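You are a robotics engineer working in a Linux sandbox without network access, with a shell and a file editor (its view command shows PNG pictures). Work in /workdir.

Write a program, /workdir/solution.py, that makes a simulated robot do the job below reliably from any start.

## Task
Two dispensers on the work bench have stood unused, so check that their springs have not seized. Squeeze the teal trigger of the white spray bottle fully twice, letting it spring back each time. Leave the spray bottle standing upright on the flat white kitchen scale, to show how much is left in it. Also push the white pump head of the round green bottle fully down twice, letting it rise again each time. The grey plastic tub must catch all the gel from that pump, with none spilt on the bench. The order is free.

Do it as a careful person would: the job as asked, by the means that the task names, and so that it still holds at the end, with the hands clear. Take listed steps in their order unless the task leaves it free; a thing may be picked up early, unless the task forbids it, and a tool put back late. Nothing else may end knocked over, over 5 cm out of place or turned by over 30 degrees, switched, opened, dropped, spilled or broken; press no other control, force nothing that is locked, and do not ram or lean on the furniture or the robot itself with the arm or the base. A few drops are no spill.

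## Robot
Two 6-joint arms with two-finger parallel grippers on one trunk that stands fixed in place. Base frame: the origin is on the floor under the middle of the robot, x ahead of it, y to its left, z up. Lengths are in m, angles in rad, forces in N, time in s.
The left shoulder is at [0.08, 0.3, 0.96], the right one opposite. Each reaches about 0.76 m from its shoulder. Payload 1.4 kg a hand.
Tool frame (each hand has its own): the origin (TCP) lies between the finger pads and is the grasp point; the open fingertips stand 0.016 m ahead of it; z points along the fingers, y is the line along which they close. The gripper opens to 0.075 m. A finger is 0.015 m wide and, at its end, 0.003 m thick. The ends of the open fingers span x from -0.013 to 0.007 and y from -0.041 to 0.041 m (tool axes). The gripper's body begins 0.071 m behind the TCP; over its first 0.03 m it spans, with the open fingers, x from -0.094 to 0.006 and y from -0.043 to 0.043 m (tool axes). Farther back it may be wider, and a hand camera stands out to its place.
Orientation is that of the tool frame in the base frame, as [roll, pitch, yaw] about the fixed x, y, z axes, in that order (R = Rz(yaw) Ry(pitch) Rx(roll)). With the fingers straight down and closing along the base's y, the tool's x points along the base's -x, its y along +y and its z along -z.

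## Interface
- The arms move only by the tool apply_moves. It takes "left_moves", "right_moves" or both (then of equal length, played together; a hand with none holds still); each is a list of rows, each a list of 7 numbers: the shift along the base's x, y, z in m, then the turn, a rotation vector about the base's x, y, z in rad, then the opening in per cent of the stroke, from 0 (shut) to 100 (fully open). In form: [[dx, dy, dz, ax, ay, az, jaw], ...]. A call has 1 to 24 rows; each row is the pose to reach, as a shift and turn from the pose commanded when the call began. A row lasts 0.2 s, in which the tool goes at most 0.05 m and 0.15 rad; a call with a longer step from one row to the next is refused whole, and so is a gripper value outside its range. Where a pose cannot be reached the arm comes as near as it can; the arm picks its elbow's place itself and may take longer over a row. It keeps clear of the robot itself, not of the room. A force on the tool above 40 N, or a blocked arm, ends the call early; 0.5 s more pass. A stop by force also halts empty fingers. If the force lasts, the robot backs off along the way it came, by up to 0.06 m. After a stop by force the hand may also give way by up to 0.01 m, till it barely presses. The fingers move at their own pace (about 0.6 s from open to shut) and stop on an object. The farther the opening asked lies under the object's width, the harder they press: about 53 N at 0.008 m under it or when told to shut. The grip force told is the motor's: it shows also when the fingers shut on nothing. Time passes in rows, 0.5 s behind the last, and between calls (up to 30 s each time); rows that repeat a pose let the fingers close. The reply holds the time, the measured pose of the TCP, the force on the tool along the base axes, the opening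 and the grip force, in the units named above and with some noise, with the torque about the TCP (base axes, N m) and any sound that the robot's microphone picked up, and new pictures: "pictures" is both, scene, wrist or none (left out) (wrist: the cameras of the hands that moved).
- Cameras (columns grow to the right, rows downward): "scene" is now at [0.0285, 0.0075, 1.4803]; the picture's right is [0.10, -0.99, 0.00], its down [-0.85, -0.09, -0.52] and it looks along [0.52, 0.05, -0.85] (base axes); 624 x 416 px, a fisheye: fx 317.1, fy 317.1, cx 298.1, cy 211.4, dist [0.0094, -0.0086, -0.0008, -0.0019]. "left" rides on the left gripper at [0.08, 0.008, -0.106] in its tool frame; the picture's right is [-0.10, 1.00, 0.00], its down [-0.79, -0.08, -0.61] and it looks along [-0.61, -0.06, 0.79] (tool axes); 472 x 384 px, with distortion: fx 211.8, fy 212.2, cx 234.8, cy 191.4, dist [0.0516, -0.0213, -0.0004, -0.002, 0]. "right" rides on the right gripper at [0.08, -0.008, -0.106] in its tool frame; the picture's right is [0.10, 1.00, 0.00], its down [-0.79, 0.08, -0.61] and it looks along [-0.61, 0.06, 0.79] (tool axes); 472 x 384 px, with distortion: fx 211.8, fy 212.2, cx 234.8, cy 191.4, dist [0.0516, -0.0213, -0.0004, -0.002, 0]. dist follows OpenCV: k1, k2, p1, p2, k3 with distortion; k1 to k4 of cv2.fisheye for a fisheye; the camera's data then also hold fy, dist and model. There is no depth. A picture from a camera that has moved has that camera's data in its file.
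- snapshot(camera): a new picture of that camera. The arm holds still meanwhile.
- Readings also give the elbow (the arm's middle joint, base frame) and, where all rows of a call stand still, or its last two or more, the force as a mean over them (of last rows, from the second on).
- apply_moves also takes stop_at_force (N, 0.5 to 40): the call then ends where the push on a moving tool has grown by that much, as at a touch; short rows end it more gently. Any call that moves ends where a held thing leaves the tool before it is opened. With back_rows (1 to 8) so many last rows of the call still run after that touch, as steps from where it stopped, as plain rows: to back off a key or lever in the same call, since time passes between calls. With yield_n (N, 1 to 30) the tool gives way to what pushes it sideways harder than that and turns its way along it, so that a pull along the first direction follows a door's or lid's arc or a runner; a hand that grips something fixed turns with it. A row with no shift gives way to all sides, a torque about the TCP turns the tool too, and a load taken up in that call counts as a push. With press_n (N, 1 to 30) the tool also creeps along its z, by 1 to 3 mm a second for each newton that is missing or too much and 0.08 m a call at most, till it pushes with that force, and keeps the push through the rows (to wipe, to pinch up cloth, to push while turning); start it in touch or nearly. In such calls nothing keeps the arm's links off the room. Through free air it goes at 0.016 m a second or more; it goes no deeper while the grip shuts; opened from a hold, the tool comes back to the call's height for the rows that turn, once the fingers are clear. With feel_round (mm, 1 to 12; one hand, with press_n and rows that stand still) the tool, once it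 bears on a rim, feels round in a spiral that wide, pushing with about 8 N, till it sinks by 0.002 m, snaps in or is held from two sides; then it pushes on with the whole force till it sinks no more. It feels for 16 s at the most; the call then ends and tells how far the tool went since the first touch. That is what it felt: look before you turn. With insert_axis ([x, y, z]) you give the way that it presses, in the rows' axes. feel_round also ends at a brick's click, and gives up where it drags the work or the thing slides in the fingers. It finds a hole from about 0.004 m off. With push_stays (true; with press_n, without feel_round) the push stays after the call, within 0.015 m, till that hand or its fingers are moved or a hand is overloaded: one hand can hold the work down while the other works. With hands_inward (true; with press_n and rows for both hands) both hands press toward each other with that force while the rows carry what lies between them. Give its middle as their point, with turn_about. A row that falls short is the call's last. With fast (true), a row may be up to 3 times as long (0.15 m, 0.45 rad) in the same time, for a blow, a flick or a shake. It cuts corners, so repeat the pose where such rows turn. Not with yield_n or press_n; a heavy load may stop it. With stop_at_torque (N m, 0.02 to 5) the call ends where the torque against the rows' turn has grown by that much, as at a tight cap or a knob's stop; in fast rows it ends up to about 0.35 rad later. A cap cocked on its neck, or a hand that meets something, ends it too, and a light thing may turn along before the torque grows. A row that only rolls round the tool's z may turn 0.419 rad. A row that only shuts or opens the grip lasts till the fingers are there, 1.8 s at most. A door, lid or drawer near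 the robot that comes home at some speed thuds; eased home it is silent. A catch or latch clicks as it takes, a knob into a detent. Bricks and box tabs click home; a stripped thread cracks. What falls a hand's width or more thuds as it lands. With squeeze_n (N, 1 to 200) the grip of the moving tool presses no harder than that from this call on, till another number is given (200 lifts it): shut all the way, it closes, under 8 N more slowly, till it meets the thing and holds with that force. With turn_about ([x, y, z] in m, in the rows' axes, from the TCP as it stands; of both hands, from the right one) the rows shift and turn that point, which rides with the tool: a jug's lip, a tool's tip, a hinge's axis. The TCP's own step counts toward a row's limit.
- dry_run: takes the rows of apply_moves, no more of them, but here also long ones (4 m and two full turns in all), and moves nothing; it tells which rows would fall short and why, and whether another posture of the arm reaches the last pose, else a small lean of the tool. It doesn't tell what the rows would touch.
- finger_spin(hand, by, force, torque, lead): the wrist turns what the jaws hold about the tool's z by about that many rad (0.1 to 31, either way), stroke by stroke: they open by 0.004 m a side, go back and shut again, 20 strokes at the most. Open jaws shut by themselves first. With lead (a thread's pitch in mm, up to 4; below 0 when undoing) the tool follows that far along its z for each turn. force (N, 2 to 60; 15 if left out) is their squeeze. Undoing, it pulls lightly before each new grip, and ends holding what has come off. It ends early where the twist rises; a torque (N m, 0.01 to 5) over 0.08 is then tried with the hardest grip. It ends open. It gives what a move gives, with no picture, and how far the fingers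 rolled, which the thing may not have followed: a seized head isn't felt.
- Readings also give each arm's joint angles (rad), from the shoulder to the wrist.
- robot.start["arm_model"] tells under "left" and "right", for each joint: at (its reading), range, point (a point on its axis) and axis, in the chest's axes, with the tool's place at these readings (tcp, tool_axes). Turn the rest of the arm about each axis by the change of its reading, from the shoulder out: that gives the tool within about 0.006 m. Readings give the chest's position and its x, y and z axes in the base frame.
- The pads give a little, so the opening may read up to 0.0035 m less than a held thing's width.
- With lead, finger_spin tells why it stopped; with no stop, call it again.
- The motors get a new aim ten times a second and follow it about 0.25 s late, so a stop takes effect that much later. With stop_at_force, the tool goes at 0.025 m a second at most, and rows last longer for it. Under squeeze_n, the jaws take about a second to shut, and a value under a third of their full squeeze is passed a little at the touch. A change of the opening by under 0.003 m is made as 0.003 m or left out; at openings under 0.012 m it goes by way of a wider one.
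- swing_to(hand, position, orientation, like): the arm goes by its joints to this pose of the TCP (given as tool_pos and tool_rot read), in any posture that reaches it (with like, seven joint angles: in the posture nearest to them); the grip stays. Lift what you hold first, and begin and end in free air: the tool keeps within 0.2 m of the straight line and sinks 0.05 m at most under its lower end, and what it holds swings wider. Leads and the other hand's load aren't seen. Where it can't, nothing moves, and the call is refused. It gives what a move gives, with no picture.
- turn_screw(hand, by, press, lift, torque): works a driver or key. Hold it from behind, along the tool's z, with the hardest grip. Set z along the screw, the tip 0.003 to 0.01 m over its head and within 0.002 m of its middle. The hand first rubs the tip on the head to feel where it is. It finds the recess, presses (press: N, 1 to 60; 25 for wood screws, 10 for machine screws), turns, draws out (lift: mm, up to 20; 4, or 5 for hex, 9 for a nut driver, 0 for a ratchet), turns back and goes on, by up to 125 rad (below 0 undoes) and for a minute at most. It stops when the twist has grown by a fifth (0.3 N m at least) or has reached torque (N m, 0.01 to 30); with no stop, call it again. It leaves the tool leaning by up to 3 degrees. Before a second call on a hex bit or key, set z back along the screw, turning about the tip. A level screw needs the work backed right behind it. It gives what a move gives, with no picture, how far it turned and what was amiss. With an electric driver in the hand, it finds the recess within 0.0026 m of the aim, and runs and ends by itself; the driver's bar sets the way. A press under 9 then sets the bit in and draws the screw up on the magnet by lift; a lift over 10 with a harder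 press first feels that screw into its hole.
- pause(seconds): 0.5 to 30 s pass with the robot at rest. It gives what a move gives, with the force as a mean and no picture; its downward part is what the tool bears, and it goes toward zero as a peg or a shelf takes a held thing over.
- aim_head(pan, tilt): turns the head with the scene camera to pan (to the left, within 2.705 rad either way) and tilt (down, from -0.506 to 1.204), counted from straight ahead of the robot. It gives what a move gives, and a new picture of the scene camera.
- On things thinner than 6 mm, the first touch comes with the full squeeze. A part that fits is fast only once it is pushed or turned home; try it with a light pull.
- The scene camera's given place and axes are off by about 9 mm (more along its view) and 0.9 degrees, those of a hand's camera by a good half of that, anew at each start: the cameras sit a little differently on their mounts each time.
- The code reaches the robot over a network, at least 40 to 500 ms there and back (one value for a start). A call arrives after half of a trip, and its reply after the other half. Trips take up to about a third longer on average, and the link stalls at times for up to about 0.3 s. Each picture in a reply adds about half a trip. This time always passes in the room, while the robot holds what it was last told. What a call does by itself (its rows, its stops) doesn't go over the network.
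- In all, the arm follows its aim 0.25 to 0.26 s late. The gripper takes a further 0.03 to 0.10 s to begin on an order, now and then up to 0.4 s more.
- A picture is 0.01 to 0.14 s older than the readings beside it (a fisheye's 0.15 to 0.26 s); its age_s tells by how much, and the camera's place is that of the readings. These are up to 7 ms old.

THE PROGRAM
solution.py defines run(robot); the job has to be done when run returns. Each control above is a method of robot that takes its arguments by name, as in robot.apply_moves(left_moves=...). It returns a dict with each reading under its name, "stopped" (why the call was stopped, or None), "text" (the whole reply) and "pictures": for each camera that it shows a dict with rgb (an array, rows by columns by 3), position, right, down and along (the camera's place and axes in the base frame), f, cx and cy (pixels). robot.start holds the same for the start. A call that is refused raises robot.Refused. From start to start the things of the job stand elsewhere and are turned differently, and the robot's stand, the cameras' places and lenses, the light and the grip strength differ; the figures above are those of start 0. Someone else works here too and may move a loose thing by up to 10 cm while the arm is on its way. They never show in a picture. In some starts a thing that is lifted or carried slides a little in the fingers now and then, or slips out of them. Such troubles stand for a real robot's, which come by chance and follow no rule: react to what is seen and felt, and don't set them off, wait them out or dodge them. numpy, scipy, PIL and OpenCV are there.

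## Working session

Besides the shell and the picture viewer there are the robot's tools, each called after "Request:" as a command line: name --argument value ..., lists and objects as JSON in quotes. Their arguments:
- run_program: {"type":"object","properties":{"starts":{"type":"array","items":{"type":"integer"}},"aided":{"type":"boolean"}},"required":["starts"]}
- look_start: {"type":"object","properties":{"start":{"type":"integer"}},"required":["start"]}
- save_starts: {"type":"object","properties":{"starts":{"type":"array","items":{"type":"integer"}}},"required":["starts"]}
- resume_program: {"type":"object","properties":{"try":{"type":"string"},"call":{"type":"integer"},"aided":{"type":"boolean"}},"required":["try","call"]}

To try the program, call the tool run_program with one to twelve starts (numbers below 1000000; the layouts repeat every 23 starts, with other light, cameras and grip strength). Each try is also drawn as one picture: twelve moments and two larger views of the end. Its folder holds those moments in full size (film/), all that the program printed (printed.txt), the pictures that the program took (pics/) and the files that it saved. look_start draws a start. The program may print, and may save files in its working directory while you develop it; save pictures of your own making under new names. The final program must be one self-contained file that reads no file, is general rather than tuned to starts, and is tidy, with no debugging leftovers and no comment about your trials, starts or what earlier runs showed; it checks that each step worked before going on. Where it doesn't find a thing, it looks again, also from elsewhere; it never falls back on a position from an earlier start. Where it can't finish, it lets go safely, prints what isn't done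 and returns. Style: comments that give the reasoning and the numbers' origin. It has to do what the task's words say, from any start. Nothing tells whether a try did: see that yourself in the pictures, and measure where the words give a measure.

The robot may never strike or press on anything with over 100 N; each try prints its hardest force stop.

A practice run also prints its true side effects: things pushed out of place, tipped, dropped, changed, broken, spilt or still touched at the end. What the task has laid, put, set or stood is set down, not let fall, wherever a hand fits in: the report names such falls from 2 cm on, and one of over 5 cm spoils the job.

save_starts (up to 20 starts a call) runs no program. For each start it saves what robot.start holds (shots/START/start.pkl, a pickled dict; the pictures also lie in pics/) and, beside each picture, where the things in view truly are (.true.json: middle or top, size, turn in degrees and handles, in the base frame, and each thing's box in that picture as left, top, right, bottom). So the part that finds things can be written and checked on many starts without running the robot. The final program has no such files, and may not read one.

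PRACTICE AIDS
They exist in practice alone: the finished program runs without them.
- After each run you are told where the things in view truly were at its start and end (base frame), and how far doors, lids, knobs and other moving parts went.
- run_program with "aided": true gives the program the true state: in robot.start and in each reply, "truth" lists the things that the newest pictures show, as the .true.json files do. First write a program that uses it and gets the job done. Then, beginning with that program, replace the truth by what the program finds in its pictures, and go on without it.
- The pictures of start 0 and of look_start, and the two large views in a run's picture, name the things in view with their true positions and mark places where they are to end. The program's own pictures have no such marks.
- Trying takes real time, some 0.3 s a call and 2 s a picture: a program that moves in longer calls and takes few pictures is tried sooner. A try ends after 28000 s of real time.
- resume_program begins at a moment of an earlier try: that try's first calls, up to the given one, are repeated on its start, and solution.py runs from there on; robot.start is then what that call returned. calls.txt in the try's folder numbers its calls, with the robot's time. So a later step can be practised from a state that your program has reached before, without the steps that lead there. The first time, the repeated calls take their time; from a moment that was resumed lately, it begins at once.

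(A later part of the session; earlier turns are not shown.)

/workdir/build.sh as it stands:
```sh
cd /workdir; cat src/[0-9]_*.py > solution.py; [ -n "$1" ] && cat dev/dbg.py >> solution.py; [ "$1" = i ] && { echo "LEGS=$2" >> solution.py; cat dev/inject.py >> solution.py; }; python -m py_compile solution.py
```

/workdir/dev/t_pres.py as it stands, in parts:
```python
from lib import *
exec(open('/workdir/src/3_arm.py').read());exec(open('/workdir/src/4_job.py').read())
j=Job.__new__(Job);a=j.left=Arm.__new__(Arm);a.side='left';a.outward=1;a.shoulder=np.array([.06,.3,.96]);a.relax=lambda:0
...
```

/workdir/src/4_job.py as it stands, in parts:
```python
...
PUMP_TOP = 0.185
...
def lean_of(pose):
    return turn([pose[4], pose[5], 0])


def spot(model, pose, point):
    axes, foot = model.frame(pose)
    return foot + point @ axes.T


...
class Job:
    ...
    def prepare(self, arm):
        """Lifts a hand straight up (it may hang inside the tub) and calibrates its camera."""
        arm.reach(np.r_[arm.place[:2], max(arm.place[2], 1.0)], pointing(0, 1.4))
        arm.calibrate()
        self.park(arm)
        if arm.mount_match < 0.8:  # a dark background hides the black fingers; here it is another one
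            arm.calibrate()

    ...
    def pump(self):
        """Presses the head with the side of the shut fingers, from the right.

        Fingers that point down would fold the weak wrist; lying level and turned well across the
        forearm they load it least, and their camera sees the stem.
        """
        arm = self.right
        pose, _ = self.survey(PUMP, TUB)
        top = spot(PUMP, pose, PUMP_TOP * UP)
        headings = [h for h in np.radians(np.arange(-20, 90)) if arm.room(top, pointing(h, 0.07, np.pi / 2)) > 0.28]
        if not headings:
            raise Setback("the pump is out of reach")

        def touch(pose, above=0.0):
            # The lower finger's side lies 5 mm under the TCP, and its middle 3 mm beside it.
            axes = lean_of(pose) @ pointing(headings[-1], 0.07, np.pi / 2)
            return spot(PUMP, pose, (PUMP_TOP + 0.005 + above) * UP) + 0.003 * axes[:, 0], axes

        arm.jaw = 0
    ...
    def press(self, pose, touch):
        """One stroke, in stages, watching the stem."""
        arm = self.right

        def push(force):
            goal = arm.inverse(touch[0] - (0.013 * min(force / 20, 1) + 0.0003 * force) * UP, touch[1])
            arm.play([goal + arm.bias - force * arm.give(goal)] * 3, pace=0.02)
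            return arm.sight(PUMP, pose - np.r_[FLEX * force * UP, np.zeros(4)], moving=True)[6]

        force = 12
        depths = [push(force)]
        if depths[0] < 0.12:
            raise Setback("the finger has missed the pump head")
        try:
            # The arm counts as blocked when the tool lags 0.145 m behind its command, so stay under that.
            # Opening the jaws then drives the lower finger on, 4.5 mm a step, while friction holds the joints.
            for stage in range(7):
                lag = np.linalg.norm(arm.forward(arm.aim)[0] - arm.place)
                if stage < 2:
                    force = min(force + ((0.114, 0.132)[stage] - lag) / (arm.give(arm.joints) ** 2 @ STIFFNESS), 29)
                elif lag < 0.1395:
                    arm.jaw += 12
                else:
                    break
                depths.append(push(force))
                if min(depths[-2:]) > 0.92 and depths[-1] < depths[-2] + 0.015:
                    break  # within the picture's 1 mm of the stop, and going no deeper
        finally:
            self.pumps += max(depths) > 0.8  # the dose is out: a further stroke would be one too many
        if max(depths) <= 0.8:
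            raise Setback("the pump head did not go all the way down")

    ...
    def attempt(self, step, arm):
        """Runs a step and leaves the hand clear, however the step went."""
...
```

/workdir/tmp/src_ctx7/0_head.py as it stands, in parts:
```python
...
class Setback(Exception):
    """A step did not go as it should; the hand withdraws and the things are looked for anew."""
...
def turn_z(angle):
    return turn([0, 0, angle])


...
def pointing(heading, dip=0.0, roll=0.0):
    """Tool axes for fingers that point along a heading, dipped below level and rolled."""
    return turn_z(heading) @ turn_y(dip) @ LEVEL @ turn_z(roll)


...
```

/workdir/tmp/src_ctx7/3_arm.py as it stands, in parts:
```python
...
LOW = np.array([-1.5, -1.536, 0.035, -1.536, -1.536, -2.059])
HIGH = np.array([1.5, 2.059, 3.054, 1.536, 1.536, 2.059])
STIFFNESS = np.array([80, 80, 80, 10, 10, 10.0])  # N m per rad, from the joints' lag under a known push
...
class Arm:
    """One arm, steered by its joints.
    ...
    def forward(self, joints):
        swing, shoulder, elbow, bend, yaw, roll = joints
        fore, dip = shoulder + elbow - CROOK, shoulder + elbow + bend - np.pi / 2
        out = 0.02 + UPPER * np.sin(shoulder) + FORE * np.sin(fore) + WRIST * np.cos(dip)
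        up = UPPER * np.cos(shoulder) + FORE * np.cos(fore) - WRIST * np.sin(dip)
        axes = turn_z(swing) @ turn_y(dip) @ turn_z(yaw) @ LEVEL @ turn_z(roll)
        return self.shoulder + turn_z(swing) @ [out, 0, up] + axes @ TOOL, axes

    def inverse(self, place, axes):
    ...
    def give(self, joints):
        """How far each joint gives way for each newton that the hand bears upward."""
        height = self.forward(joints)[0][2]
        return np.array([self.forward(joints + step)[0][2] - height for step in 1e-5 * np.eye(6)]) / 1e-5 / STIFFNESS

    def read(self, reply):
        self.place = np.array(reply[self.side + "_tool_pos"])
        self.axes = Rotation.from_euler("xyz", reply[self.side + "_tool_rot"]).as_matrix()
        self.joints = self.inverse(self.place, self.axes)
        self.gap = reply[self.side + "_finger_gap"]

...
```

```bash
cd /workdir/dev && cat > t_post.py <<'E'
from lib import *
exec(open('/workdir/src/3_arm.py').read())
from scipy.optimize import brentq
np.set_printoptions(precision=3,suppress=True,linewidth=200)
a=Arm.__new__(Arm);a.side='right';a.outward=-1;a.shoulder=np.array([.06,-.3,.96])
def fmax(top,h,dip,roll,c):
    R=pointing(h,dip,roll);p=top-R@c;q=a.inverse(p,R)
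    def cz(q): P,A=a.forward(q);return (P+A@c)[2]
    g=np.array([cz(q+s)-cz(q) for s in 1e-5*np.eye(6)])/1e-5/STIFFNESS
    lag=lambda F:a.forward(q-F*g)[0]-p
    F=brentq(lambda F:np.linalg.norm(lag(F))-.14,1,60)
    rz=turn_z(-q[0])
    return F,rz@lag(F),F*g,a.room(p,R),min((q-F*g-LOW).min(),(HIGH-q+F*g).min()),q
for top in([.57,-.1,1.037],[.62,-.15,1.037]):
    top=np.array(top)
    hs=[h for h in np.radians(np.arange(-20,90)) if a.room(top,pointing(h,.07,np.pi/2))>.28];h0=hs[-1];print('h0',np.degrees(h0))
    for name,dh,dip,roll,c in[('now',0,.07,np.pi/2,(-3,-5,0)),('dip0',0,0,np.pi/2,(-3,-5,0)),('dip-',0,-.05,np.pi/2,(-3,-5,0)),('dip+',0,.15,np.pi/2,(-3,-5,0)),
        ('h+',.15,.0,np.pi/2,(-3,-5,0)),('h+',.25,.0,np.pi/2,(-3,-5,0)),('h-',-.2,.0,np.pi/2,(-3,-5,0)),('h--',-.5,.0,np.pi/2,(-3,-5,0)),('tip',0,.0,np.pi/2,(-3,-4,12)),('back',0,0,np.pi/2,(-3,-8,-20)),('out',0,0,np.pi/2,(-20,-8,-20)),
        ('open',0,.07,np.pi/2,(-3,-40,0)),('open0',0,.0,np.pi/2,(-3,-40,0)),('open roll',0,0,np.pi/2-.6,(-3,-40,0)),('open roll+',0,0,np.pi/2+.4,(-3,-40,0)),('roll-',0,0,np.pi/2-.3,(-3,-5,0)),('roll+',0,0,np.pi/2+.3,(-3,-5,0)),
        ('other',0,0,-np.pi/2,(-3,5,0)),('flat',0,0,0,(7,0,0)),('flat open',0,0,0,(7,38,0)),('flat open',0,0,0,(7,-38,0))]:
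        F,lag,dq,room,room2,q=fmax(top,h0+dh,dip,roll,np.array(c)/1000)
        print('%-10s F %.1f'%(name,F),'lag',lag,'dq',dq,'room %.2f %.2f'%(room,room2),'q',q.round(2))
print(pointing(1.2,.07,np.pi/2))
E
python t_post.py
```

```text
h0 75.0
now        F 25.6 lag [-0.014 -0.002 -0.139] dq [ 0.    -0.16  -0.103 -0.218  0.095  0.105] room 0.29 0.39 q [ 0.06  0.74  1.42 -0.37  1.24  1.36]
dip0       F 27.2 lag [-0.022 -0.    -0.138] dq [ 0.    -0.17  -0.107 -0.237  0.     0.111] room 0.28 0.28 q [ 0.06  0.77  1.47 -0.68  1.25  1.57]
dip-       F 27.8 lag [-0.029  0.    -0.137] dq [ 0.    -0.174 -0.107 -0.24  -0.075  0.114] room 0.29 0.21 q [ 0.06  0.81  1.49 -0.89  1.25  1.72]
dip+       F 23.8 lag [-0.009 -0.007 -0.14 ] dq [ 0.    -0.149 -0.097 -0.19   0.172  0.096] room 0.32 0.49 q [ 0.06  0.73  1.32 -0.03  1.22  1.15]
h+         F 30.0 lag [-0.017 -0.    -0.139] dq [ 0.    -0.188 -0.112 -0.185  0.     0.123] room 0.13 0.13 q [ 0.06  0.87  1.29 -0.59  1.4   1.57]
h+         F 31.6 lag [-0.014 -0.    -0.139] dq [ 0.    -0.198 -0.113 -0.142  0.     0.129] room 0.04 0.04 q [ 0.06  0.95  1.15 -0.53  1.5   1.57]
h-         F 22.9 lag [-0.026 -0.    -0.137] dq [ 0.    -0.144 -0.098 -0.281  0.     0.094] room 0.49 0.50 q [ 0.07  0.66  1.68 -0.77  1.04  1.57]
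h--        F 17.1 lag [-0.03  -0.    -0.137] dq [ 0.    -0.109 -0.081 -0.302  0.     0.07 ] room 0.49 0.56 q [ 0.12  0.51  1.93 -0.87  0.69  1.57]
tip        F 27.9 lag [-0.023 -0.    -0.138] dq [ 0.    -0.173 -0.11  -0.242  0.     0.114] room 0.26 0.26 q [ 0.03  0.76  1.5  -0.69  1.28  1.57]
back       F 26.1 lag [-0.02  -0.    -0.139] dq [ 0.    -0.165 -0.104 -0.225  0.     0.107] room 0.32 0.32 q [ 0.09  0.79  1.42 -0.65  1.22  1.57]
out        F 25.8 lag [-0.023 -0.    -0.138] dq [ 0.    -0.164 -0.107 -0.269  0.     0.062] room 0.33 0.33 q [ 0.11  0.74  1.53 -0.69  1.2   1.57]
open       F 25.1 lag [-0.006 -0.002 -0.14 ] dq [ 0.    -0.157 -0.104 -0.215  0.091  0.103] room 0.30 0.39 q [ 0.06  0.7   1.34 -0.25  1.24  1.37]
open0      F 26.7 lag [-0.013 -0.    -0.139] dq [ 0.    -0.167 -0.109 -0.233  0.     0.11 ] room 0.28 0.28 q [ 0.06  0.72  1.42 -0.57  1.25  1.57]
open roll  F 25.7 lag [-0.028 -0.    -0.137] dq [ 0.    -0.162 -0.114 -0.304  0.     0.029] room 0.30 0.30 q [ 0.08  0.59  1.56 -0.59  1.23  0.97]
open roll+ F 26.8 lag [-0.01   0.001 -0.14 ] dq [ 0.    -0.167 -0.104 -0.199  0.     0.143] room 0.09 0.23 q [ 0.05  0.79  1.37 -0.59  1.26  1.97]
roll-      F 26.9 lag [-0.025 -0.    -0.138] dq [ 0.    -0.168 -0.108 -0.244  0.     0.101] room 0.29 0.29 q [ 0.06  0.74  1.48 -0.65  1.25  1.27]
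roll+      F 27.1 lag [-0.019  0.    -0.139] dq [ 0.    -0.17  -0.106 -0.237  0.     0.11 ] room 0.19 0.28 q [ 0.06  0.8   1.49 -0.71  1.25  1.87]
other      F 17.1 lag [-0.029  0.    -0.137] dq [ 0.    -0.109 -0.081 -0.297  0.    -0.07 ] room 0.34 0.34 q [ 0.12  0.52  1.91 -0.86  1.19 -1.57]
flat       F 22.1 lag [-0.04  -0.    -0.134] dq [ 0.    -0.139 -0.101 -0.288  0.     0.   ] room 0.31 0.31 q [ 0.08  0.56  1.64 -0.63  1.23  0.  ]
flat open  F 23.8 lag [-0.027 -0.001 -0.137] dq [ 0.    -0.149 -0.099 -0.215  0.     0.09 ] room 0.29 0.29 q [ 0.06  0.7   1.41 -0.54  1.25  0.  ]
flat open  F 20.5 lag [-0.05   0.001 -0.131] dq [ 0.    -0.13  -0.101 -0.348  0.    -0.078] room 0.34 0.34 q [ 0.11  0.44  1.83 -0.7   1.2   0.  ]
h0 70.0
now        F 23.5 lag [-0.009 -0.002 -0.14 ] dq [ 0.    -0.157 -0.097 -0.197  0.089  0.096] room 0.29 0.37 q [-0.04  0.89  1.15 -0.24  1.25  1.36]
dip0       F 24.8 lag [-0.017 -0.    -0.139] dq [ 0.    -0.165 -0.101 -0.213  0.     0.102] room 0.28 0.28 q [-0.04  0.91  1.22 -0.56  1.26  1.57]
dip-       F 25.2 lag [-0.023  0.    -0.138] dq [ 0.    -0.168 -0.101 -0.214 -0.07   0.103] room 0.28 0.21 q [-0.04  0.95  1.24 -0.78  1.26  1.72]
dip+       F 22.0 lag [-0.004 -0.006 -0.14 ] dq [ 0.    -0.147 -0.091 -0.173  0.162  0.089] room 0.31 0.48 q [-0.03  0.89  1.03  0.11  1.22  1.14]
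h+         F 27.1 lag [-0.012 -0.    -0.14 ] dq [ 0.    -0.181 -0.104 -0.163  0.     0.111] room 0.13 0.13 q [-0.04  1.03  0.99 -0.45  1.41  1.57]
h+         F 28.3 lag [-0.008 -0.    -0.14 ] dq [ 0.    -0.189 -0.104 -0.124  0.     0.116] room 0.03 0.03 q [-0.03  1.14  0.78 -0.35  1.51  1.57]
h-         F 21.2 lag [-0.022 -0.    -0.138] dq [ 0.    -0.142 -0.093 -0.258  0.     0.087] room 0.49 0.49 q [-0.03  0.78  1.47 -0.67  1.05  1.57]
h--        F 16.2 lag [-0.026 -0.    -0.138] dq [ 0.    -0.11  -0.079 -0.284  0.     0.067] room 0.49 0.55 q [ 0.02  0.62  1.74 -0.79  0.7   1.57]
tip        F 25.4 lag [-0.018 -0.    -0.139] dq [ 0.    -0.168 -0.103 -0.218  0.     0.104] room 0.26 0.26 q [-0.06  0.9   1.25 -0.58  1.28  1.57]
back       F 23.9 lag [-0.015 -0.    -0.139] dq [ 0.    -0.161 -0.098 -0.203  0.     0.098] room 0.31 0.31 q [-0.    0.94  1.16 -0.53  1.22  1.57]
out        F 23.7 lag [-0.018 -0.    -0.139] dq [ 0.    -0.16  -0.101 -0.243  0.     0.057] room 0.32 0.32 q [ 0.01  0.87  1.29 -0.59  1.21  1.57]
open       F 23.1 lag [-0.001 -0.002 -0.14 ] dq [ 0.    -0.155 -0.097 -0.195  0.085  0.095] room 0.29 0.37 q [-0.03  0.86  1.06 -0.13  1.25  1.36]
open0      F 24.5 lag [-0.009 -0.    -0.14 ] dq [ 0.    -0.163 -0.102 -0.21   0.     0.1  ] room 0.28 0.28 q [-0.04  0.87  1.16 -0.45  1.26  1.57]
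open roll  F 23.7 lag [-0.023 -0.    -0.138] dq [ 0.    -0.159 -0.107 -0.278  0.     0.027] room 0.29 0.29 q [-0.02  0.73  1.34 -0.5   1.24  0.97]
open roll+ F 24.4 lag [-0.005  0.001 -0.14 ] dq [ 0.    -0.163 -0.097 -0.178  0.     0.13 ] room 0.09 0.22 q [-0.04  0.94  1.09 -0.47  1.27  1.97]
roll-      F 24.6 lag [-0.02  -0.    -0.139] dq [ 0.    -0.164 -0.102 -0.22   0.     0.093] room 0.28 0.28 q [-0.04  0.88  1.23 -0.54  1.26  1.27]
roll+      F 24.7 lag [-0.015  0.    -0.139] dq [ 0.    -0.165 -0.099 -0.213  0.     0.1  ] room 0.19 0.28 q [-0.04  0.93  1.24 -0.6   1.26  1.87]
other      F 16.2 lag [-0.026  0.    -0.138] dq [ 0.    -0.11  -0.079 -0.279  0.    -0.067] room 0.33 0.33 q [ 0.02  0.63  1.73 -0.79  1.21 -1.57]
flat       F 20.7 lag [-0.035 -0.    -0.136] dq [ 0.    -0.139 -0.096 -0.266  0.     0.   ] room 0.30 0.30 q [-0.01  0.69  1.42 -0.54  1.23  0.  ]
flat open  F 22.0 lag [-0.022 -0.001 -0.138] dq [ 0.    -0.147 -0.093 -0.196  0.     0.084] room 0.28 0.28 q [-0.04  0.84  1.16 -0.43  1.26  0.  ]
flat open  F 19.4 lag [-0.045  0.001 -0.132] dq [ 0.    -0.131 -0.097 -0.326  0.    -0.074] room 0.33 0.33 q [ 0.01  0.56  1.64 -0.63  1.21  0.  ]
[[-0.932  0.025  0.361]
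 [ 0.362  0.065  0.93 ]
 [-0.     0.998 -0.07 ]]
```

```bash
cd /workdir && python - <<'E'
p='src/4_job.py';s=open(p).read()
def rep(a,b):
    global s
    assert s.count(a)==1,a
    s=s.replace(a,b)
rep('''        headings = [h for h in np.radians(np.arange(-20, 90)) if arm.room(top, pointing(h, 0.07, np.pi / 2)) > 0.28]
''','''        headings = [h for h in np.radians(np.arange(-20, 100)) if arm.room(top, pointing(h, roll=np.pi / 2)) > 0.19]
''')
rep('''            # The lower finger's side lies 5 mm under the TCP, and its middle 3 mm beside it.
            axes = lean_of(pose) @ pointing(headings[-1], 0.07, np.pi / 2)
            return spot(PUMP, pose, (PUMP_TOP + 0.005 + above) * UP) + 0.003 * axes[:, 0], axes
''','''            # The flat part of the lower finger's side has its middle 3 mm beside, 5 mm under and 4 mm ahead of the TCP.
            axes = lean_of(pose) @ pointing(headings[-1], roll=np.pi / 2)
            return spot(PUMP, pose, (PUMP_TOP + above) * UP) + axes @ [0.003, 0.005, -0.004], axes
''')
a=s.index("        force = 12\n");b=s.index("        finally:\n            self.pumps")
s=s[:a]+'''        force = 12
        depths = [push(force)]
        if depths[0] < 0.12:
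            raise Setback("the finger has missed the pump head")
        try:
            for lag in (0.114, 0.132):  # at 0.145 m the arm counts as blocked
                force = min(force + (lag - arm.lag()) / (arm.give(arm.joints) ** 2 @ STIFFNESS), 29)
                depths.append(push(force))
            # At the stop: within the picture's 1 mm of it, and no deeper for the harder push.
            at_stop = min(depths[1:]) > 0.92 and depths[2] < depths[1] + 0.015
            while not at_stop and arm.lag() < 0.138 and arm.jaw < 48:
                arm.jaw += 12  # drives the lower finger on by 4.5 mm, while friction holds the joints
                depths.append(push(force))
'''+s[b:]
open(p,'w').write(s)
p='src/3_arm.py';s=open(p).read()
rep('''    def read(self, reply):''','''    def lag(self):
        """How far the tool stands from its commanded place."""
        return np.linalg.norm(self.forward(self.aim)[0] - self.place)

    def read(self, reply):''')
open(p,'w').write(s)
E
sh build.sh d; cat > dev/pumponly.py <<'E'
def _run(robot):
    job = Job(robot)
    for arm in (job.left, job.right):
        job.attempt(lambda: job.prepare(arm), arm)
    for _ in range(3):
        if job.pumps < 2:
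            job.attempt(job.pump, job.right)
    print('pumps', job.pumps)
E
cat dev/pumponly.py >> solution.py
```

```text
(no output)
```

Request:
run_program --starts '[19,22,57,96,85,1]' --aided true

```text
start 19: the program ran to its end; ended at 115 s after 72 calls; force stops 0; side effects: none; picture: runs/040_start19/film.png
truly, at the start (base frame, m): spray bottle trigger middle [0.635, 0.103, 1.085], turned to -0.0 degrees (shut 0.0, open 20.0); spray bottle middle [0.612, 0.131, 0.995], turned 129.0 degrees; stain gel pump middle [0.592, -0.1, 1.038], slid to -0.0 (shut 0.0, open 0.013); kitchen scale tare button middle [0.444, 0.255, 0.879], slid to -0.0 (shut 0.0, open 0.002); kitchen scale middle [0.53, 0.31, 0.869], turned -90.0 degrees; drip tub middle [0.57, -0.15, 0.91], turned 90.0 degrees; sponge middle [0.7, 0.37, 0.876]; stain gel pump bottle middle [0.57, -0.1, 0.934], turned 90.0 degrees; docket pad middle [0.72, -0.37, 0.864], turned -90.0 degrees; enamel bowl middle [0.82, 0.28, 0.888], turned 90.0 degrees; dosing cup middle [0.82, 0.45, 0.898], turned -90.0 degrees
truly, at the end (base frame, m): spray bottle trigger middle [0.635, 0.103, 1.085], turned to -0.0 degrees (shut 0.0, open 20.0); spray bottle middle [0.612, 0.131, 0.995], turned 129.0 degrees; kitchen scale pan top [0.548, 0.31, 0.878], turned -90.0 degrees; stain gel pump middle [0.592, -0.1, 1.038], slid to -0.0 (shut 0.0, open 0.013); kitchen scale tare button middle [0.444, 0.255, 0.879], slid to -0.0 (shut 0.0, open 0.002); kitchen scale middle [0.53, 0.31, 0.869], turned -90.0 degrees; drip tub middle [0.57, -0.15, 0.91], turned 90.0 degrees; stain gel pump bottle middle [0.57, -0.1, 0.934], turned 90.0 degrees; face cloth middle [0.53, 0.729, 0.863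], its own corners [[0.621, 0.622, 0.863], [0.638, 0.818, 0.863], [0.442, 0.833, 0.863], [0.422, 0.64, 0.864]], 100% lying open; sponge middle [0.7, 0.37, 0.876]; docket pad middle [0.72, -0.37, 0.864], turned -90.0 degrees
truly, parts that move: spray bottle trigger turns from 0 (shut) to 20 (open) degrees: -0 at the start, -0 to -0 on the way, -0 at the end; stain gel pump slides from 0 (shut) to 13 (open) mm: -0 at the start, -0 to 13 on the way, -0 at the end; kitchen scale tare button slides from 0 (shut) to 2 (open) mm: -0 at the start, -0 to -0 on the way, -0 at the end; bobble remover switch turns from 0 (shut) to 50 (open) degrees: -0 at the start, -0 to -0 on the way, -0 at the end
setback: the right arm was stopped: stopped in row 1 (right hand): the arm was blocked (hand on something outside); the commanded pose is now the measured one
setback: the right arm was stopped: stopped in row 1 (right hand): the arm was blocked (hand on something outside); the commanded pose is now the measured one
pumps 2

start 22: the program ran to its end; ended at 72 s after 49 calls; force stops 0; side effects: none; picture: runs/040_start22/film.png
truly, at the start (base frame, m): spray bottle trigger middle [0.519, -0.019, 1.085], turned to -0.0 degrees (shut 0.0, open 20.0); spray bottle middle [0.49, 0.003, 0.995], turned 142.0 degrees; kitchen scale pan top [0.548, 0.21, 0.878], turned -90.0 degrees; stain gel pump middle [0.592, -0.2, 1.038], slid to -0.0 (shut 0.0, open 0.013); kitchen scale tare button middle [0.444, 0.155, 0.879], slid to -0.0 (shut 0.0, open 0.002); kitchen scale middle [0.53, 0.21, 0.869], turned -90.0 degrees; drip tub middle [0.57, -0.25, 0.91], turned 90.0 degrees; stain gel pump bottle middle [0.57, -0.2, 0.934], turned 90.0 degrees; sponge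 middle [0.7, 0.27, 0.876]; face cloth middle [0.53, 0.629, 0.863], its own corners [[0.621, 0.522, 0.863], [0.638, 0.718, 0.863], [0.442, 0.733, 0.863], [0.422, 0.54, 0.864]], 100% lying open; soap end middle [0.73, 0.08, 0.867], turned 60.0 degrees; dosing cup middle [0.82, 0.35, 0.898], turned -90.0 degrees; enamel bowl middle [0.82, 0.18, 0.888], turned 90.0 degrees; stirring paddle middle [0.72, 0.6, 0.865], turned 110.0 degrees; docket pad middle [0.72, -0.47, 0.864], turned -90.0 degrees
truly, at the end (base frame, m): spray bottle trigger middle [0.519, -0.019, 1.085], turned to -0.0 degrees (shut 0.0, open 20.0); spray bottle middle [0.49, 0.003, 0.995], turned 142.0 degrees; kitchen scale pan top [0.548, 0.21, 0.878], turned -90.0 degrees; stain gel pump middle [0.592, -0.2, 1.038], slid to -0.0 (shut 0.0, open 0.013); kitchen scale tare button middle [0.444, 0.155, 0.879], slid to -0.0 (shut 0.0, open 0.002); stain gel pump bottle middle [0.57, -0.2, 0.934], turned 90.0 degrees; kitchen scale middle [0.53, 0.21, 0.869], turned -90.0 degrees; drip tub middle [0.57, -0.25, 0.91], turned 90.0 degrees; sponge middle [0.7, 0.27, 0.876]; face cloth middle [0.53, 0.629, 0.863], its own corners [[0.621, 0.522, 0.863], [0.638, 0.718, 0.863], [0.442, 0.733, 0.863], [0.422, 0.54, 0.864]], 100% lying open
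truly, parts that move: spray bottle trigger turns from 0 (shut) to 20 (open) degrees: -0 at the start, -0 to -0 on the way, -0 at the end; stain gel pump slides from 0 (shut) to 13 (open) mm: -0 at the start, -0 to 13 on the way, -0 at the end; kitchen scale tare button slides from 0 (shut) to 2 (open) mm: -0 at the start, -0 to -0 on the way, -0 at the end; bobble remover switch turns from 0 (shut) to 50 (open) degrees: -0 at the start, -0 to -0 on the way, -0 at the end
pumps 2

start 57: the program ran to its end; ended at 84 s after 66 calls; force stops 0; side effects: none; picture: runs/040_start57/film.png
truly, at the start (base frame, m): spray bottle trigger middle [0.485, 0.066, 1.085], turned to -0.0 degrees (shut 0.0, open 20.0); spray bottle middle [0.483, 0.103, 0.995], turned 92.0 degrees; kitchen scale pan top [0.598, 0.26, 0.878], turned -90.0 degrees; stain gel pump middle [0.642, -0.15, 1.038], slid to -0.0 (shut 0.0, open 0.013); kitchen scale middle [0.58, 0.26, 0.869], turned -90.0 degrees; drip tub middle [0.62, -0.2, 0.91], turned 90.0 degrees; stain gel pump bottle middle [0.62, -0.15, 0.934], turned 90.0 degrees; sponge middle [0.75, 0.32, 0.876]; face cloth middle [0.58, 0.679, 0.863], its own corners [[0.671, 0.572, 0.863], [0.688, 0.768, 0.863], [0.492, 0.783, 0.863], [0.472, 0.59, 0.864]], 100% lying open
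truly, at the end (base frame, m): spray bottle trigger middle [0.485, 0.066, 1.085], turned to -0.0 degrees (shut 0.0, open 20.0); spray bottle middle [0.483, 0.103, 0.995], turned 92.0 degrees; kitchen scale pan top [0.598, 0.26, 0.878], turned -90.0 degrees; stain gel pump middle [0.642, -0.15, 1.038], slid to -0.0 (shut 0.0, open 0.013); kitchen scale tare button middle [0.494, 0.205, 0.879], slid to -0.0 (shut 0.0, open 0.002); kitchen scale middle [0.58, 0.26, 0.869], turned -90.0 degrees; stain gel pump bottle middle [0.62, -0.15, 0.934], turned 90.0 degrees; drip tub middle [0.62, -0.2, 0.91], turned 90.0 degrees
truly, parts that move: spray bottle trigger turns from 0 (shut) to 20 (open) degrees: -0 at the start, -0 to -0 on the way, -0 at the end; stain gel pump slides from 0 (shut) to 13 (open) mm: -0 at the start, -0 to 13 on the way, -0 at the end; kitchen scale tare button slides from 0 (shut) to 2 (open) mm: -0 at the start, -0 to -0 on the way, -0 at the end; bobble remover switch turns from 0 (shut) to 50 (open) degrees: -0 at the start, -0 to -0 on the way, -0 at the end
pumps 2

start 96: the program ran to its end; ended at 91 s after 57 calls; force stops 0; side effects: none; picture: runs/040_start96/film.png
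truly, at the start (base frame, m): spray bottle trigger middle [0.552, 0.019, 1.085], turned to -0.0 degrees (shut 0.0, open 20.0); spray bottle middle [0.532, 0.05, 0.995], turned 123.0 degrees; kitchen scale pan top [0.598, 0.21, 0.878], turned -90.0 degrees; stain gel pump middle [0.642, -0.2, 1.038], slid to -0.0 (shut 0.0, open 0.013); kitchen scale tare button middle [0.494, 0.155, 0.879], slid to -0.0 (shut 0.0, open 0.002); kitchen scale middle [0.58, 0.21, 0.869], turned -90.0 degrees; drip tub middle [0.62, -0.25, 0.91], turned 90.0 degrees; stain gel pump bottle middle [0.62, -0.2, 0.934], turned 90.0 degrees; sponge middle [0.75, 0.27, 0.876]; face cloth middle [0.58, 0.629, 0.863], its own corners [[0.671, 0.522, 0.863], [0.688, 0.718, 0.863], [0.492, 0.733, 0.863], [0.472, 0.54, 0.864]], 100% lying open; soap end middle [0.78, 0.08, 0.867], turned 60.0 degrees
truly, at the end (base frame, m): spray bottle trigger middle [0.552, 0.019, 1.085], turned to -0.0 degrees (shut 0.0, open 20.0); spray bottle middle [0.532, 0.05, 0.995], turned 123.0 degrees; kitchen scale pan top [0.598, 0.21, 0.878], turned -90.0 degrees; stain gel pump middle [0.642, -0.2, 1.038], slid to -0.0 (shut 0.0, open 0.013); kitchen scale tare button middle [0.494, 0.155, 0.879], slid to -0.0 (shut 0.0, open 0.002); kitchen scale middle [0.58, 0.21, 0.869], turned -90.0 degrees; stain gel pump bottle middle [0.62, -0.2, 0.934], turned 90.0 degrees; drip tub middle [0.62, -0.25, 0.91], turned 90.0 degrees
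truly, parts that move: spray bottle trigger turns from 0 (shut) to 20 (open) degrees: -0 at the start, -0 to -0 on the way, -0 at the end; stain gel pump slides from 0 (shut) to 13 (open) mm: -0 at the start, -0 to 13 on the way, -0 at the end; kitchen scale tare button slides from 0 (shut) to 2 (open) mm: -0 at the start, -0 to -0 on the way, -0 at the end; bobble remover switch turns from 0 (shut) to 50 (open) degrees: -0 at the start, -0 to -0 on the way, -0 at the end
setback: the right arm was stopped: stopped in row 1 (right hand): the arm was blocked (hand on something outside); the commanded pose is now the measured one
pumps 2

start 85: the program ran to its end; ended at 80 s after 55 calls; force stops 0; side effects: none; picture: runs/040_start85/film.png
truly, at the start (base frame, m): spray bottle trigger middle [0.518, 0.175, 1.085], turned to -0.0 degrees (shut 0.0, open 20.0); spray bottle middle [0.534, 0.142, 0.995], turned -64.0 degrees; kitchen scale pan top [0.498, 0.31, 0.878], turned -90.0 degrees; stain gel pump middle [0.542, -0.1, 1.038], slid to -0.0 (shut 0.0, open 0.013); kitchen scale tare button middle [0.394, 0.255, 0.879], slid to -0.0 (shut 0.0, open 0.002); drip tub middle [0.52, -0.15, 0.91], turned 90.0 degrees; kitchen scale middle [0.48, 0.31, 0.869], turned -90.0 degrees; stain gel pump bottle middle [0.52, -0.1, 0.934], turned 90.0 degrees; docket pad middle [0.67, -0.37, 0.864], turned -90.0 degrees; sponge middle [0.65, 0.37, 0.876]; knitted wool mat middle [0.828, -0.178, 0.863], its own corners [[0.919, -0.275, 0.863], [0.911, -0.078, 0.863], [0.742, -0.083, 0.863], [0.75, -0.28, 0.863]], 100% lying open; soap end middle [0.71, 0.11, 0.863], turned 110.0 degrees; bobble remover middle [0.79, -0.02, 0.914], turned -90.0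 degrees
truly, at the end (base frame, m): spray bottle trigger middle [0.518, 0.175, 1.085], turned to -0.0 degrees (shut 0.0, open 20.0); spray bottle middle [0.534, 0.142, 0.995], turned -64.0 degrees; kitchen scale pan top [0.498, 0.31, 0.878], turned -90.0 degrees; stain gel pump middle [0.542, -0.1, 1.038], slid to -0.0 (shut 0.0, open 0.013); kitchen scale tare button middle [0.394, 0.255, 0.879], slid to -0.0 (shut 0.0, open 0.002); kitchen scale middle [0.48, 0.31, 0.869], turned -90.0 degrees; drip tub middle [0.52, -0.15, 0.91], turned 90.0 degrees; stain gel pump bottle middle [0.52, -0.1, 0.934], turned 90.0 degrees; sponge middle [0.65, 0.37, 0.876]; docket pad middle [0.67, -0.37, 0.864], turned -90.0 degrees; rubber stamp middle [0.67, -0.51, 0.899], turned -90.0 degrees; soap end middle [0.68, 0.18, 0.867], turned 60.0 degrees
truly, parts that move: spray bottle trigger turns from 0 (shut) to 20 (open) degrees: -0 at the start, -0 to -0 on the way, -0 at the end; stain gel pump slides from 0 (shut) to 13 (open) mm: -0 at the start, -0 to 13 on the way, -0 at the end; kitchen scale tare button slides from 0 (shut) to 2 (open) mm: -0 at the start, -0 to -0 on the way, -0 at the end; bobble remover switch turns from 0 (shut) to 50 (open) degrees: -0 at the start, -0 to -0 on the way, -0 at the end
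pumps 2

start 1: the program ran to its end; ended at 93 s after 67 calls; force stops 0; side effects: none; picture: runs/040_start1/film.png
truly, at the start (base frame, m): spray bottle middle [0.511, 0.033, 0.995], turned 171.0 degrees; kitchen scale pan top [0.598, 0.26, 0.878], turned -90.0 degrees; stain gel pump middle [0.642, -0.15, 1.038], slid to -0.0 (shut 0.0, open 0.013); kitchen scale middle [0.58, 0.26, 0.869], turned -90.0 degrees; drip tub middle [0.62, -0.2, 0.91], turned 90.0 degrees; stain gel pump bottle middle [0.62, -0.15, 0.934], turned 90.0 degrees; sponge middle [0.75, 0.32, 0.876]; soap end middle [0.78, 0.13, 0.867], turned 60.0 degrees; face cloth middle [0.58, 0.679, 0.863], its own corners [[0.671, 0.572, 0.863], [0.688, 0.768, 0.863], [0.492, 0.783, 0.863], [0.472, 0.59, 0.864]], 100% lying open
truly, at the end (base frame, m): spray bottle trigger middle [0.548, 0.027, 1.085], turned to -0.0 degrees (shut 0.0, open 20.0); spray bottle middle [0.511, 0.033, 0.995], turned 171.0 degrees; kitchen scale pan top [0.598, 0.26, 0.878], turned -90.0 degrees; stain gel pump middle [0.641, -0.15, 1.038], slid to -0.0 (shut 0.0, open 0.013); kitchen scale tare button middle [0.494, 0.205, 0.879], slid to -0.0 (shut 0.0, open 0.002); drip tub middle [0.62, -0.2, 0.91], turned 90.0 degrees; kitchen scale middle [0.58, 0.26, 0.869], turned -90.0 degrees; stain gel pump bottle middle [0.619, -0.15, 0.934], turned 90.0 degrees
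truly, parts that move: stain gel pump slides from 0 (shut) to 13 (open) mm: -0 at the start, -0 to 13 on the way, -0 at the end; spray bottle trigger turns from 0 (shut) to 20 (open) degrees: -0 at the start, -0 to -0 on the way, -0 at the end; kitchen scale tare button slides from 0 (shut) to 2 (open) mm: -0 at the start, -0 to -0 on the way, -0 at the end; bobble remover switch turns from 0 (shut) to 50 (open) degrees: -0 at the start, -0 to -0 on the way, -0 at the end
setback: the right arm was stopped: stopped in row 1 (right hand): the arm was blocked (hand on something outside); the commanded pose is now the measured one
setback: the right arm was stopped: stopped in row 2 (right hand): the arm was blocked (hand on something outside); the commanded pose is now the measured one
pumps 2
```

```bash
cd /workdir && python sum.py 040 | grep -v "^ *$" | uniq | cut -c1-200; cd dev; python t_lag3.py 040 | cut -c1-220; grep "sight pump\|SETB" ../runs/040_start1/trace.txt | cut -c1-30,75-230 | head -30
```

```text
040_start1 calls 67 low {'pump': 0.84} | pumps 2
  pump 0.81/0.82@106 0.91/0.93@120 0.98/0.99@124 0.97/1.00@128 | 0.80/0.82@105 0.91/0.92@120 0.96/0.98@124 0.98/1.00@127 0.98/1.00@130
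   !! 34 47.4 forget right
   !! 34 47.4 SETBACK in pump the right arm was stopped: stopped in row 1 (right hand): the arm was blocked (hand on something outside); the commanded pose is now the measured one []
   !! 38 55.5 forget right
   !! 63 84.3 forget right
   !! 63 84.3 SETBACK in pump the right arm was stopped: stopped in row 2 (right hand): the arm was blocked (hand on something outside); the commanded pose is now the measured one []
   !! 67 92.4 forget right
040_start19 calls 72 low {'pump': 0.76} | pumps 2
  pump 0.82/0.85@110 0.94/0.97@127 0.96/1.00@130 0.96/1.00@133 | 0.79/0.81@113 0.92/0.94@129 0.97/0.98@131 0.94/0.98@133 1.06/1.00@137
   !! 41 64.1 forget right
   !! 41 64.1 SETBACK in pump the right arm was stopped: stopped in row 1 (right hand): the arm was blocked (hand on something outside); the commanded pose is now the measured one []
   !! 46 73.9 forget right
   !! 67 104.6 forget right
   !! 67 104.6 SETBACK in pump the right arm was stopped: stopped in row 1 (right hand): the arm was blocked (hand on something outside); the commanded pose is now the measured one []
   !! 72 114.5 forget right
040_start22 calls 45 low {'pump': 0.88} | pumps 2
  pump 0.98/1.00@107 0.97/1.00@110 | 0.98/1.00@108 0.97/1.00@111 |
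040_start57 calls 62 low {'pump': 0.81} | pumps 2
  pump 0.91/0.92@114 0.98/1.00@129 0.97/1.00@134 0.95/1.00@137 0.94/1.00@140 | 0.87/0.88@113 0.98/1.00@129 0.97/1.00@133 0.95/1.00@137 0.93/1.00@140 |
040_start85 calls 50 low {'pump': 0.83} | pumps 2
  pump 0.97/1.00@103 0.96/1.00@107 | 0.96/1.00@104 0.99/1.00@104 1.00/1.00@109 0.94/1.00@113 0.99/1.00@117 0.94/1.00@120 |
040_start96 calls 57 low {'pump': 0.79} | pumps 2
  pump 0.83/0.85@114 0.95/0.98@129 0.97/1.00@133 0.96/1.00@136 1.00/1.00@138 | 0.85/0.86@113 0.96/1.00@129 0.97/1.00@133 0.95/1.00@136 0.99/1.00@138
   !! 53 82.1 forget right
   !! 53 82.1 SETBACK in pump the right arm was stopped: stopped in row 1 (right hand): the arm was blocked (hand on something outside); the commanded pose is now the measured one []
   !! 57 91.2 forget right
/040_start1 free [-0.008  0.007 -0.011] 32 [ 0.004  0.18   0.093  0.17   0.057 -0.097] 24.0 cart 0.129 rot 0.353 x 0.58 F 27.4 
      STOP 34 [ 0.004  0.18   0.093  0.17   0.057 -0.097] 36.0 cart 0.129 rot 0.353 x 0.58 F 7.0 stopped in row 1 (right hand): the arm was blocked (hand on 
040_start19 free [ 0.004 -0.008 -0.002] 39 [-0.     0.172  0.103  0.167 -0.012 -0.112] 24.0 cart 0.133 rot 0.334 x 0.57 F 27.4 
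      STOP 41 [-0.     0.172  0.103  0.167 -0.012 -0.112] 36.0 cart 0.133 rot 0.334 x 0.57 F 6.0 stopped in row 1 (right hand): the arm was blocked (hand on 
040_start22 free [-0.003 -0.002 -0.003] 40 [ 0.001  0.15   0.093  0.205  0.01  -0.125] 0.0 cart 0.111 rot 0.328 x 0.55 F 26.6 
040_start57 free [ 0.001 -0.006  0.002] 32 [ 0.     0.174  0.102  0.156 -0.023 -0.109] 36.0 cart 0.141 rot 0.328 x 0.63 F 24.7 
040_start85 free [-0.002 -0.003 -0.001] 45 [ 0.001  0.164  0.111  0.234  0.006 -0.146] 48.0 cart 0.120 rot 0.367 x 0.50 F 30.9 
040_start96 free [ 0.004 -0.007 -0.   ] 31 [ 0.002  0.172  0.097  0.177 -0.003 -0.138] 36.0 cart 0.139 rot 0.314 x 0.63 F 25.9 
      STOP 53 [ 0.004  0.172  0.102  0.164 -0.013 -0.114] 48.0 cart 0.138 rot 0.329 x 0.63 F 5.6 stopped in row 1 (right hand): the arm was blocked (hand on 
 14  26.9   sight pump  [0.92  0 | off [ -14    4   23  -36  -18 -143] trav 0.00/-0.00 tcp [ 11.6 -27.8 235.3] gap 0.0  lag 0.006
 17  29.4   sight pump  [0.86  0 | off [ -20    5   26  -39  -11 -144] trav 0.01/-0.00 tcp [  1.6  -4.9 207.6] gap 0.0  lag 0.008
 20  31.9   sight pump  [0.88  0 | off [ -21    6   27  -39   -9 -145] trav 0.01/-0.00 tcp [ -3.4  -4.3 212. ] gap 0.0  lag 0.010
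 22  33.5   sight pump  [0.93  0 | off [ -21    6   27  -39   -9 -146] trav 0.01/-0.00 tcp [ -4.8  -3.8 213.6] gap 0.0  lag 0.009
 25  36.7   sight pump  [0.84  0 | off [ -24    6   17  -42   -9 -144] trav 0.34/0.34 tcp [ -5.7  -3.8 185.7] gap 0.0  lag 0.050
 27  39.2   sight pump  [0.88  0 | off [ -25    6    8  -43   -2 -137] trav 0.81/0.82 tcp [ -5.3  -3.4 179.4] gap 0.0  lag 0.106
 29  41.2   sight pump  [0.84  0 | off [ -25    5    5  -42    0 -134] trav 0.91/0.93 tcp [ -4.9  -3.2 177.9] gap 0.0  lag 0.120
 31  43.3   sight pump  [0.85  0 | off [ -25    6    5  -45    1 -133] trav 0.98/0.99 tcp [ -5.1  -3.2 182. ] gap 7.4  lag 0.124
 33  45.7   sight pump  [0.9   0 | off [ -24    5    4  -46    1 -133] trav 0.97/1.00 tcp [ -5.4  -3.1 186.1] gap 15.9  lag 0.128
 34  47.4 SETBACK in pump the ht hand): the arm was blocked (hand on something outside); the commanded pose is now the measured one []
 43  63.6   sight pump  [0.91  0 | off [ -15    5   23  -36  -17 -144] trav 0.00/-0.00 tcp [ 12.8 -30.9 234.1] gap 0.0  lag 0.009
 46  66.0   sight pump  [0.89  0 | off [ -20    5   26  -40  -11 -144] trav 0.01/-0.00 tcp [  0.1  -2.1 208.3] gap 0.0  lag 0.008
 49  68.5   sight pump  [0.91  0 | off [ -21    3   28  -42   -8 -145] trav 0.01/-0.00 tcp [ -4.5  -1.6 213.7] gap 0.0  lag 0.009
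 52  71.6   sight pump  [0.87  0 | off [ -24    3   17  -46   -9 -144] trav 0.33/0.32 tcp [ -6.4  -1.6 186.2] gap 0.0  lag 0.051
 54  74.2   sight pump  [0.87  0 | off [ -25    3    7  -47   -5 -137] trav 0.80/0.82 tcp [ -5.7  -1.3 179.7] gap 0.0  lag 0.105
 56  76.1   sight pump  [0.81  0 | off [ -24    2    4  -47   -2 -135] trav 0.91/0.92 tcp [ -5.7  -1.3 178.2] gap 0.0  lag 0.120
 58  78.3   sight pump  [0.85  0 | off [ -24    3    5  -51   -2 -134] trav 0.96/0.98 tcp [ -5.9  -1.2 182.5] gap 7.6  lag 0.124
 60  80.5   sight pump  [0.92  0 | off [ -23    2    5  -48    0 -134] trav 0.98/1.00 tcp [ -6.   -1.1 186.4] gap 15.9  lag 0.127
 62  82.4   sight pump  [0.92  0 | off [ -22    2    4  -47    1 -133] trav 0.98/1.00 tcp [ -6.4  -0.9 190.3] gap 24.4  lag 0.130
 63  84.3 SETBACK in pump the ht hand): the arm was blocked (hand on something outside); the commanded pose is now the measured one []
```

```bash
cd /workdir && python - <<'E'
p='src/4_job.py';s=open(p).read()
def rep(a,b):
    global s
    assert s.count(a)==1,a
    s=s.replace(a,b)
rep('''            for lag in (0.114, 0.132):  # at 0.145 m the arm counts as blocked
''','''            for lag in (0.114, 0.132):  # at about 0.14 m the arm counts as blocked
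''')
rep('''            # At the stop: within the picture's 1 mm of it, and no deeper for the harder push.
            at_stop = min(depths[1:]) > 0.92 and depths[2] < depths[1] + 0.015
            while not at_stop and arm.lag() < 0.138 and arm.jaw < 48:
''','''            # The picture tells the depth within 0.8 mm; one more push from that near reaches the stop.
            while min(depths[-2:]) < 0.94 and arm.lag() < 0.138 and arm.jaw < 48:
''')
open(p,'w').write(s)
E
sh build.sh d; cd dev; python t_tub2.py; python t_key2.py 036 038 032 030 | cut -c1-150
```

```text
72 pump match min 0.75 err max 0.038 time 7.7
tub match [66.8 72.4 81.5 85.4 92.4] at truth [68.  74.9 82.8 84.9 91.6]
021_start23 match 0.88 err 0.029 yaw -0 truth-fit 0.88
022_start28 match 0.73 err 0.013 yaw 0 truth-fit 0.79
025_start48 match 0.81 err 0.027 yaw 0 truth-fit 0.79
026_start56 match 0.76 err 0.027 yaw -1 truth-fit 0.75
034_start82 match 0.87 err 0.002 yaw -0 truth-fit 0.92
036_start99 match 0.85 err 0.029 yaw -1 truth-fit 0.85
038_start22 match 0.68 err 0.013 yaw -0 truth-fit 0.75
030_start15 [53. 30.] 0.84 2.2s yaw -0 (0.53, 216) (1.0, 227) later 8 keyed 7 wrong 0
030_start17 [48. 31.] 1.00 2.1s yaw 0 (0.61, 226) (1.0, 225) later 29 keyed 26 wrong 0
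032_start59 [48. 25.] 1.00 1.8s yaw -1 (0.44, 226) (1.0, 222) later 9 keyed 9 wrong 0
032_start60 [49. 26.] 0.96 3.0s yaw -0 (0.55, 224) (1.0, 219) later 8 keyed 8 wrong 0
032_start61 [54. 31.] 0.85 2.2s yaw 0 (0.57, 223) (1.0, 229) later 8 keyed 7 wrong 0
032_start62 [49. 31.] 1.00 3.3s yaw 1 (0.52, 227) (1.0, 225) later 8 keyed 6 wrong 0
032_start63 [48. 32.] 1.00 2.1s yaw -0 (0.6, 227) (0.99, 226) later 9 keyed 8 wrong 0
032_start85 [49. 31.] 1.00 2.0s yaw -1 (0.53, 225) (1.0, 225) later 8 keyed 6 wrong 0
032_start86 [49. 32.] 1.00 2.2s yaw 1 (0.54, 216) (1.0, 215) later 62 keyed 61 wrong 0
36_start100 [52. 27.] 1.00 2.5s yaw 0 (0.48, 226) (0.99, 226) later 9 keyed 8 wrong 0
36_start101 [57. 20.] 1.00 2.2s yaw 0 (0.56, 235) (0.99, 236) later 9 keyed 7 wrong 0
36_start102 [48. 22.] 1.00 2.7s yaw 1 (0.47, 228) (0.99, 222) later 9 keyed 8 wrong 0
36_start103 [58. 26.] 0.93 2.1s yaw -0 (0.44, 234) (1.0, 234) later 9 keyed 9 wrong 0
036_start96 [58. 21.] 1.00 3.7s yaw 1 (0.56, 231) (1.01, 237) later 9 keyed 8 wrong 0
036_start97 [54. 22.] 1.00 2.2s yaw 1 (0.45, 229) (1.0, 229) later 10 keyed 9 wrong 0
036_start98 [52. 26.] 1.00 2.8s yaw 0 (0.53, 236) (1.0, 235) later 10 keyed 9 wrong 0
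036_start99 [53. 28.] 1.00 2.2s yaw -1 (0.55, 232) (1.0, 238) later 10 keyed 9 wrong 0
038_start19 [53. 31.] 1.00 2.6s yaw -0 (0.57, 208) (0.99, 211) later 9 keyed 8 wrong 0
038_start22 [53. 20.] 1.00 1.8s yaw -0 (0.54, 225) (1.0, 227) later 10 keyed 10 wrong 0
```

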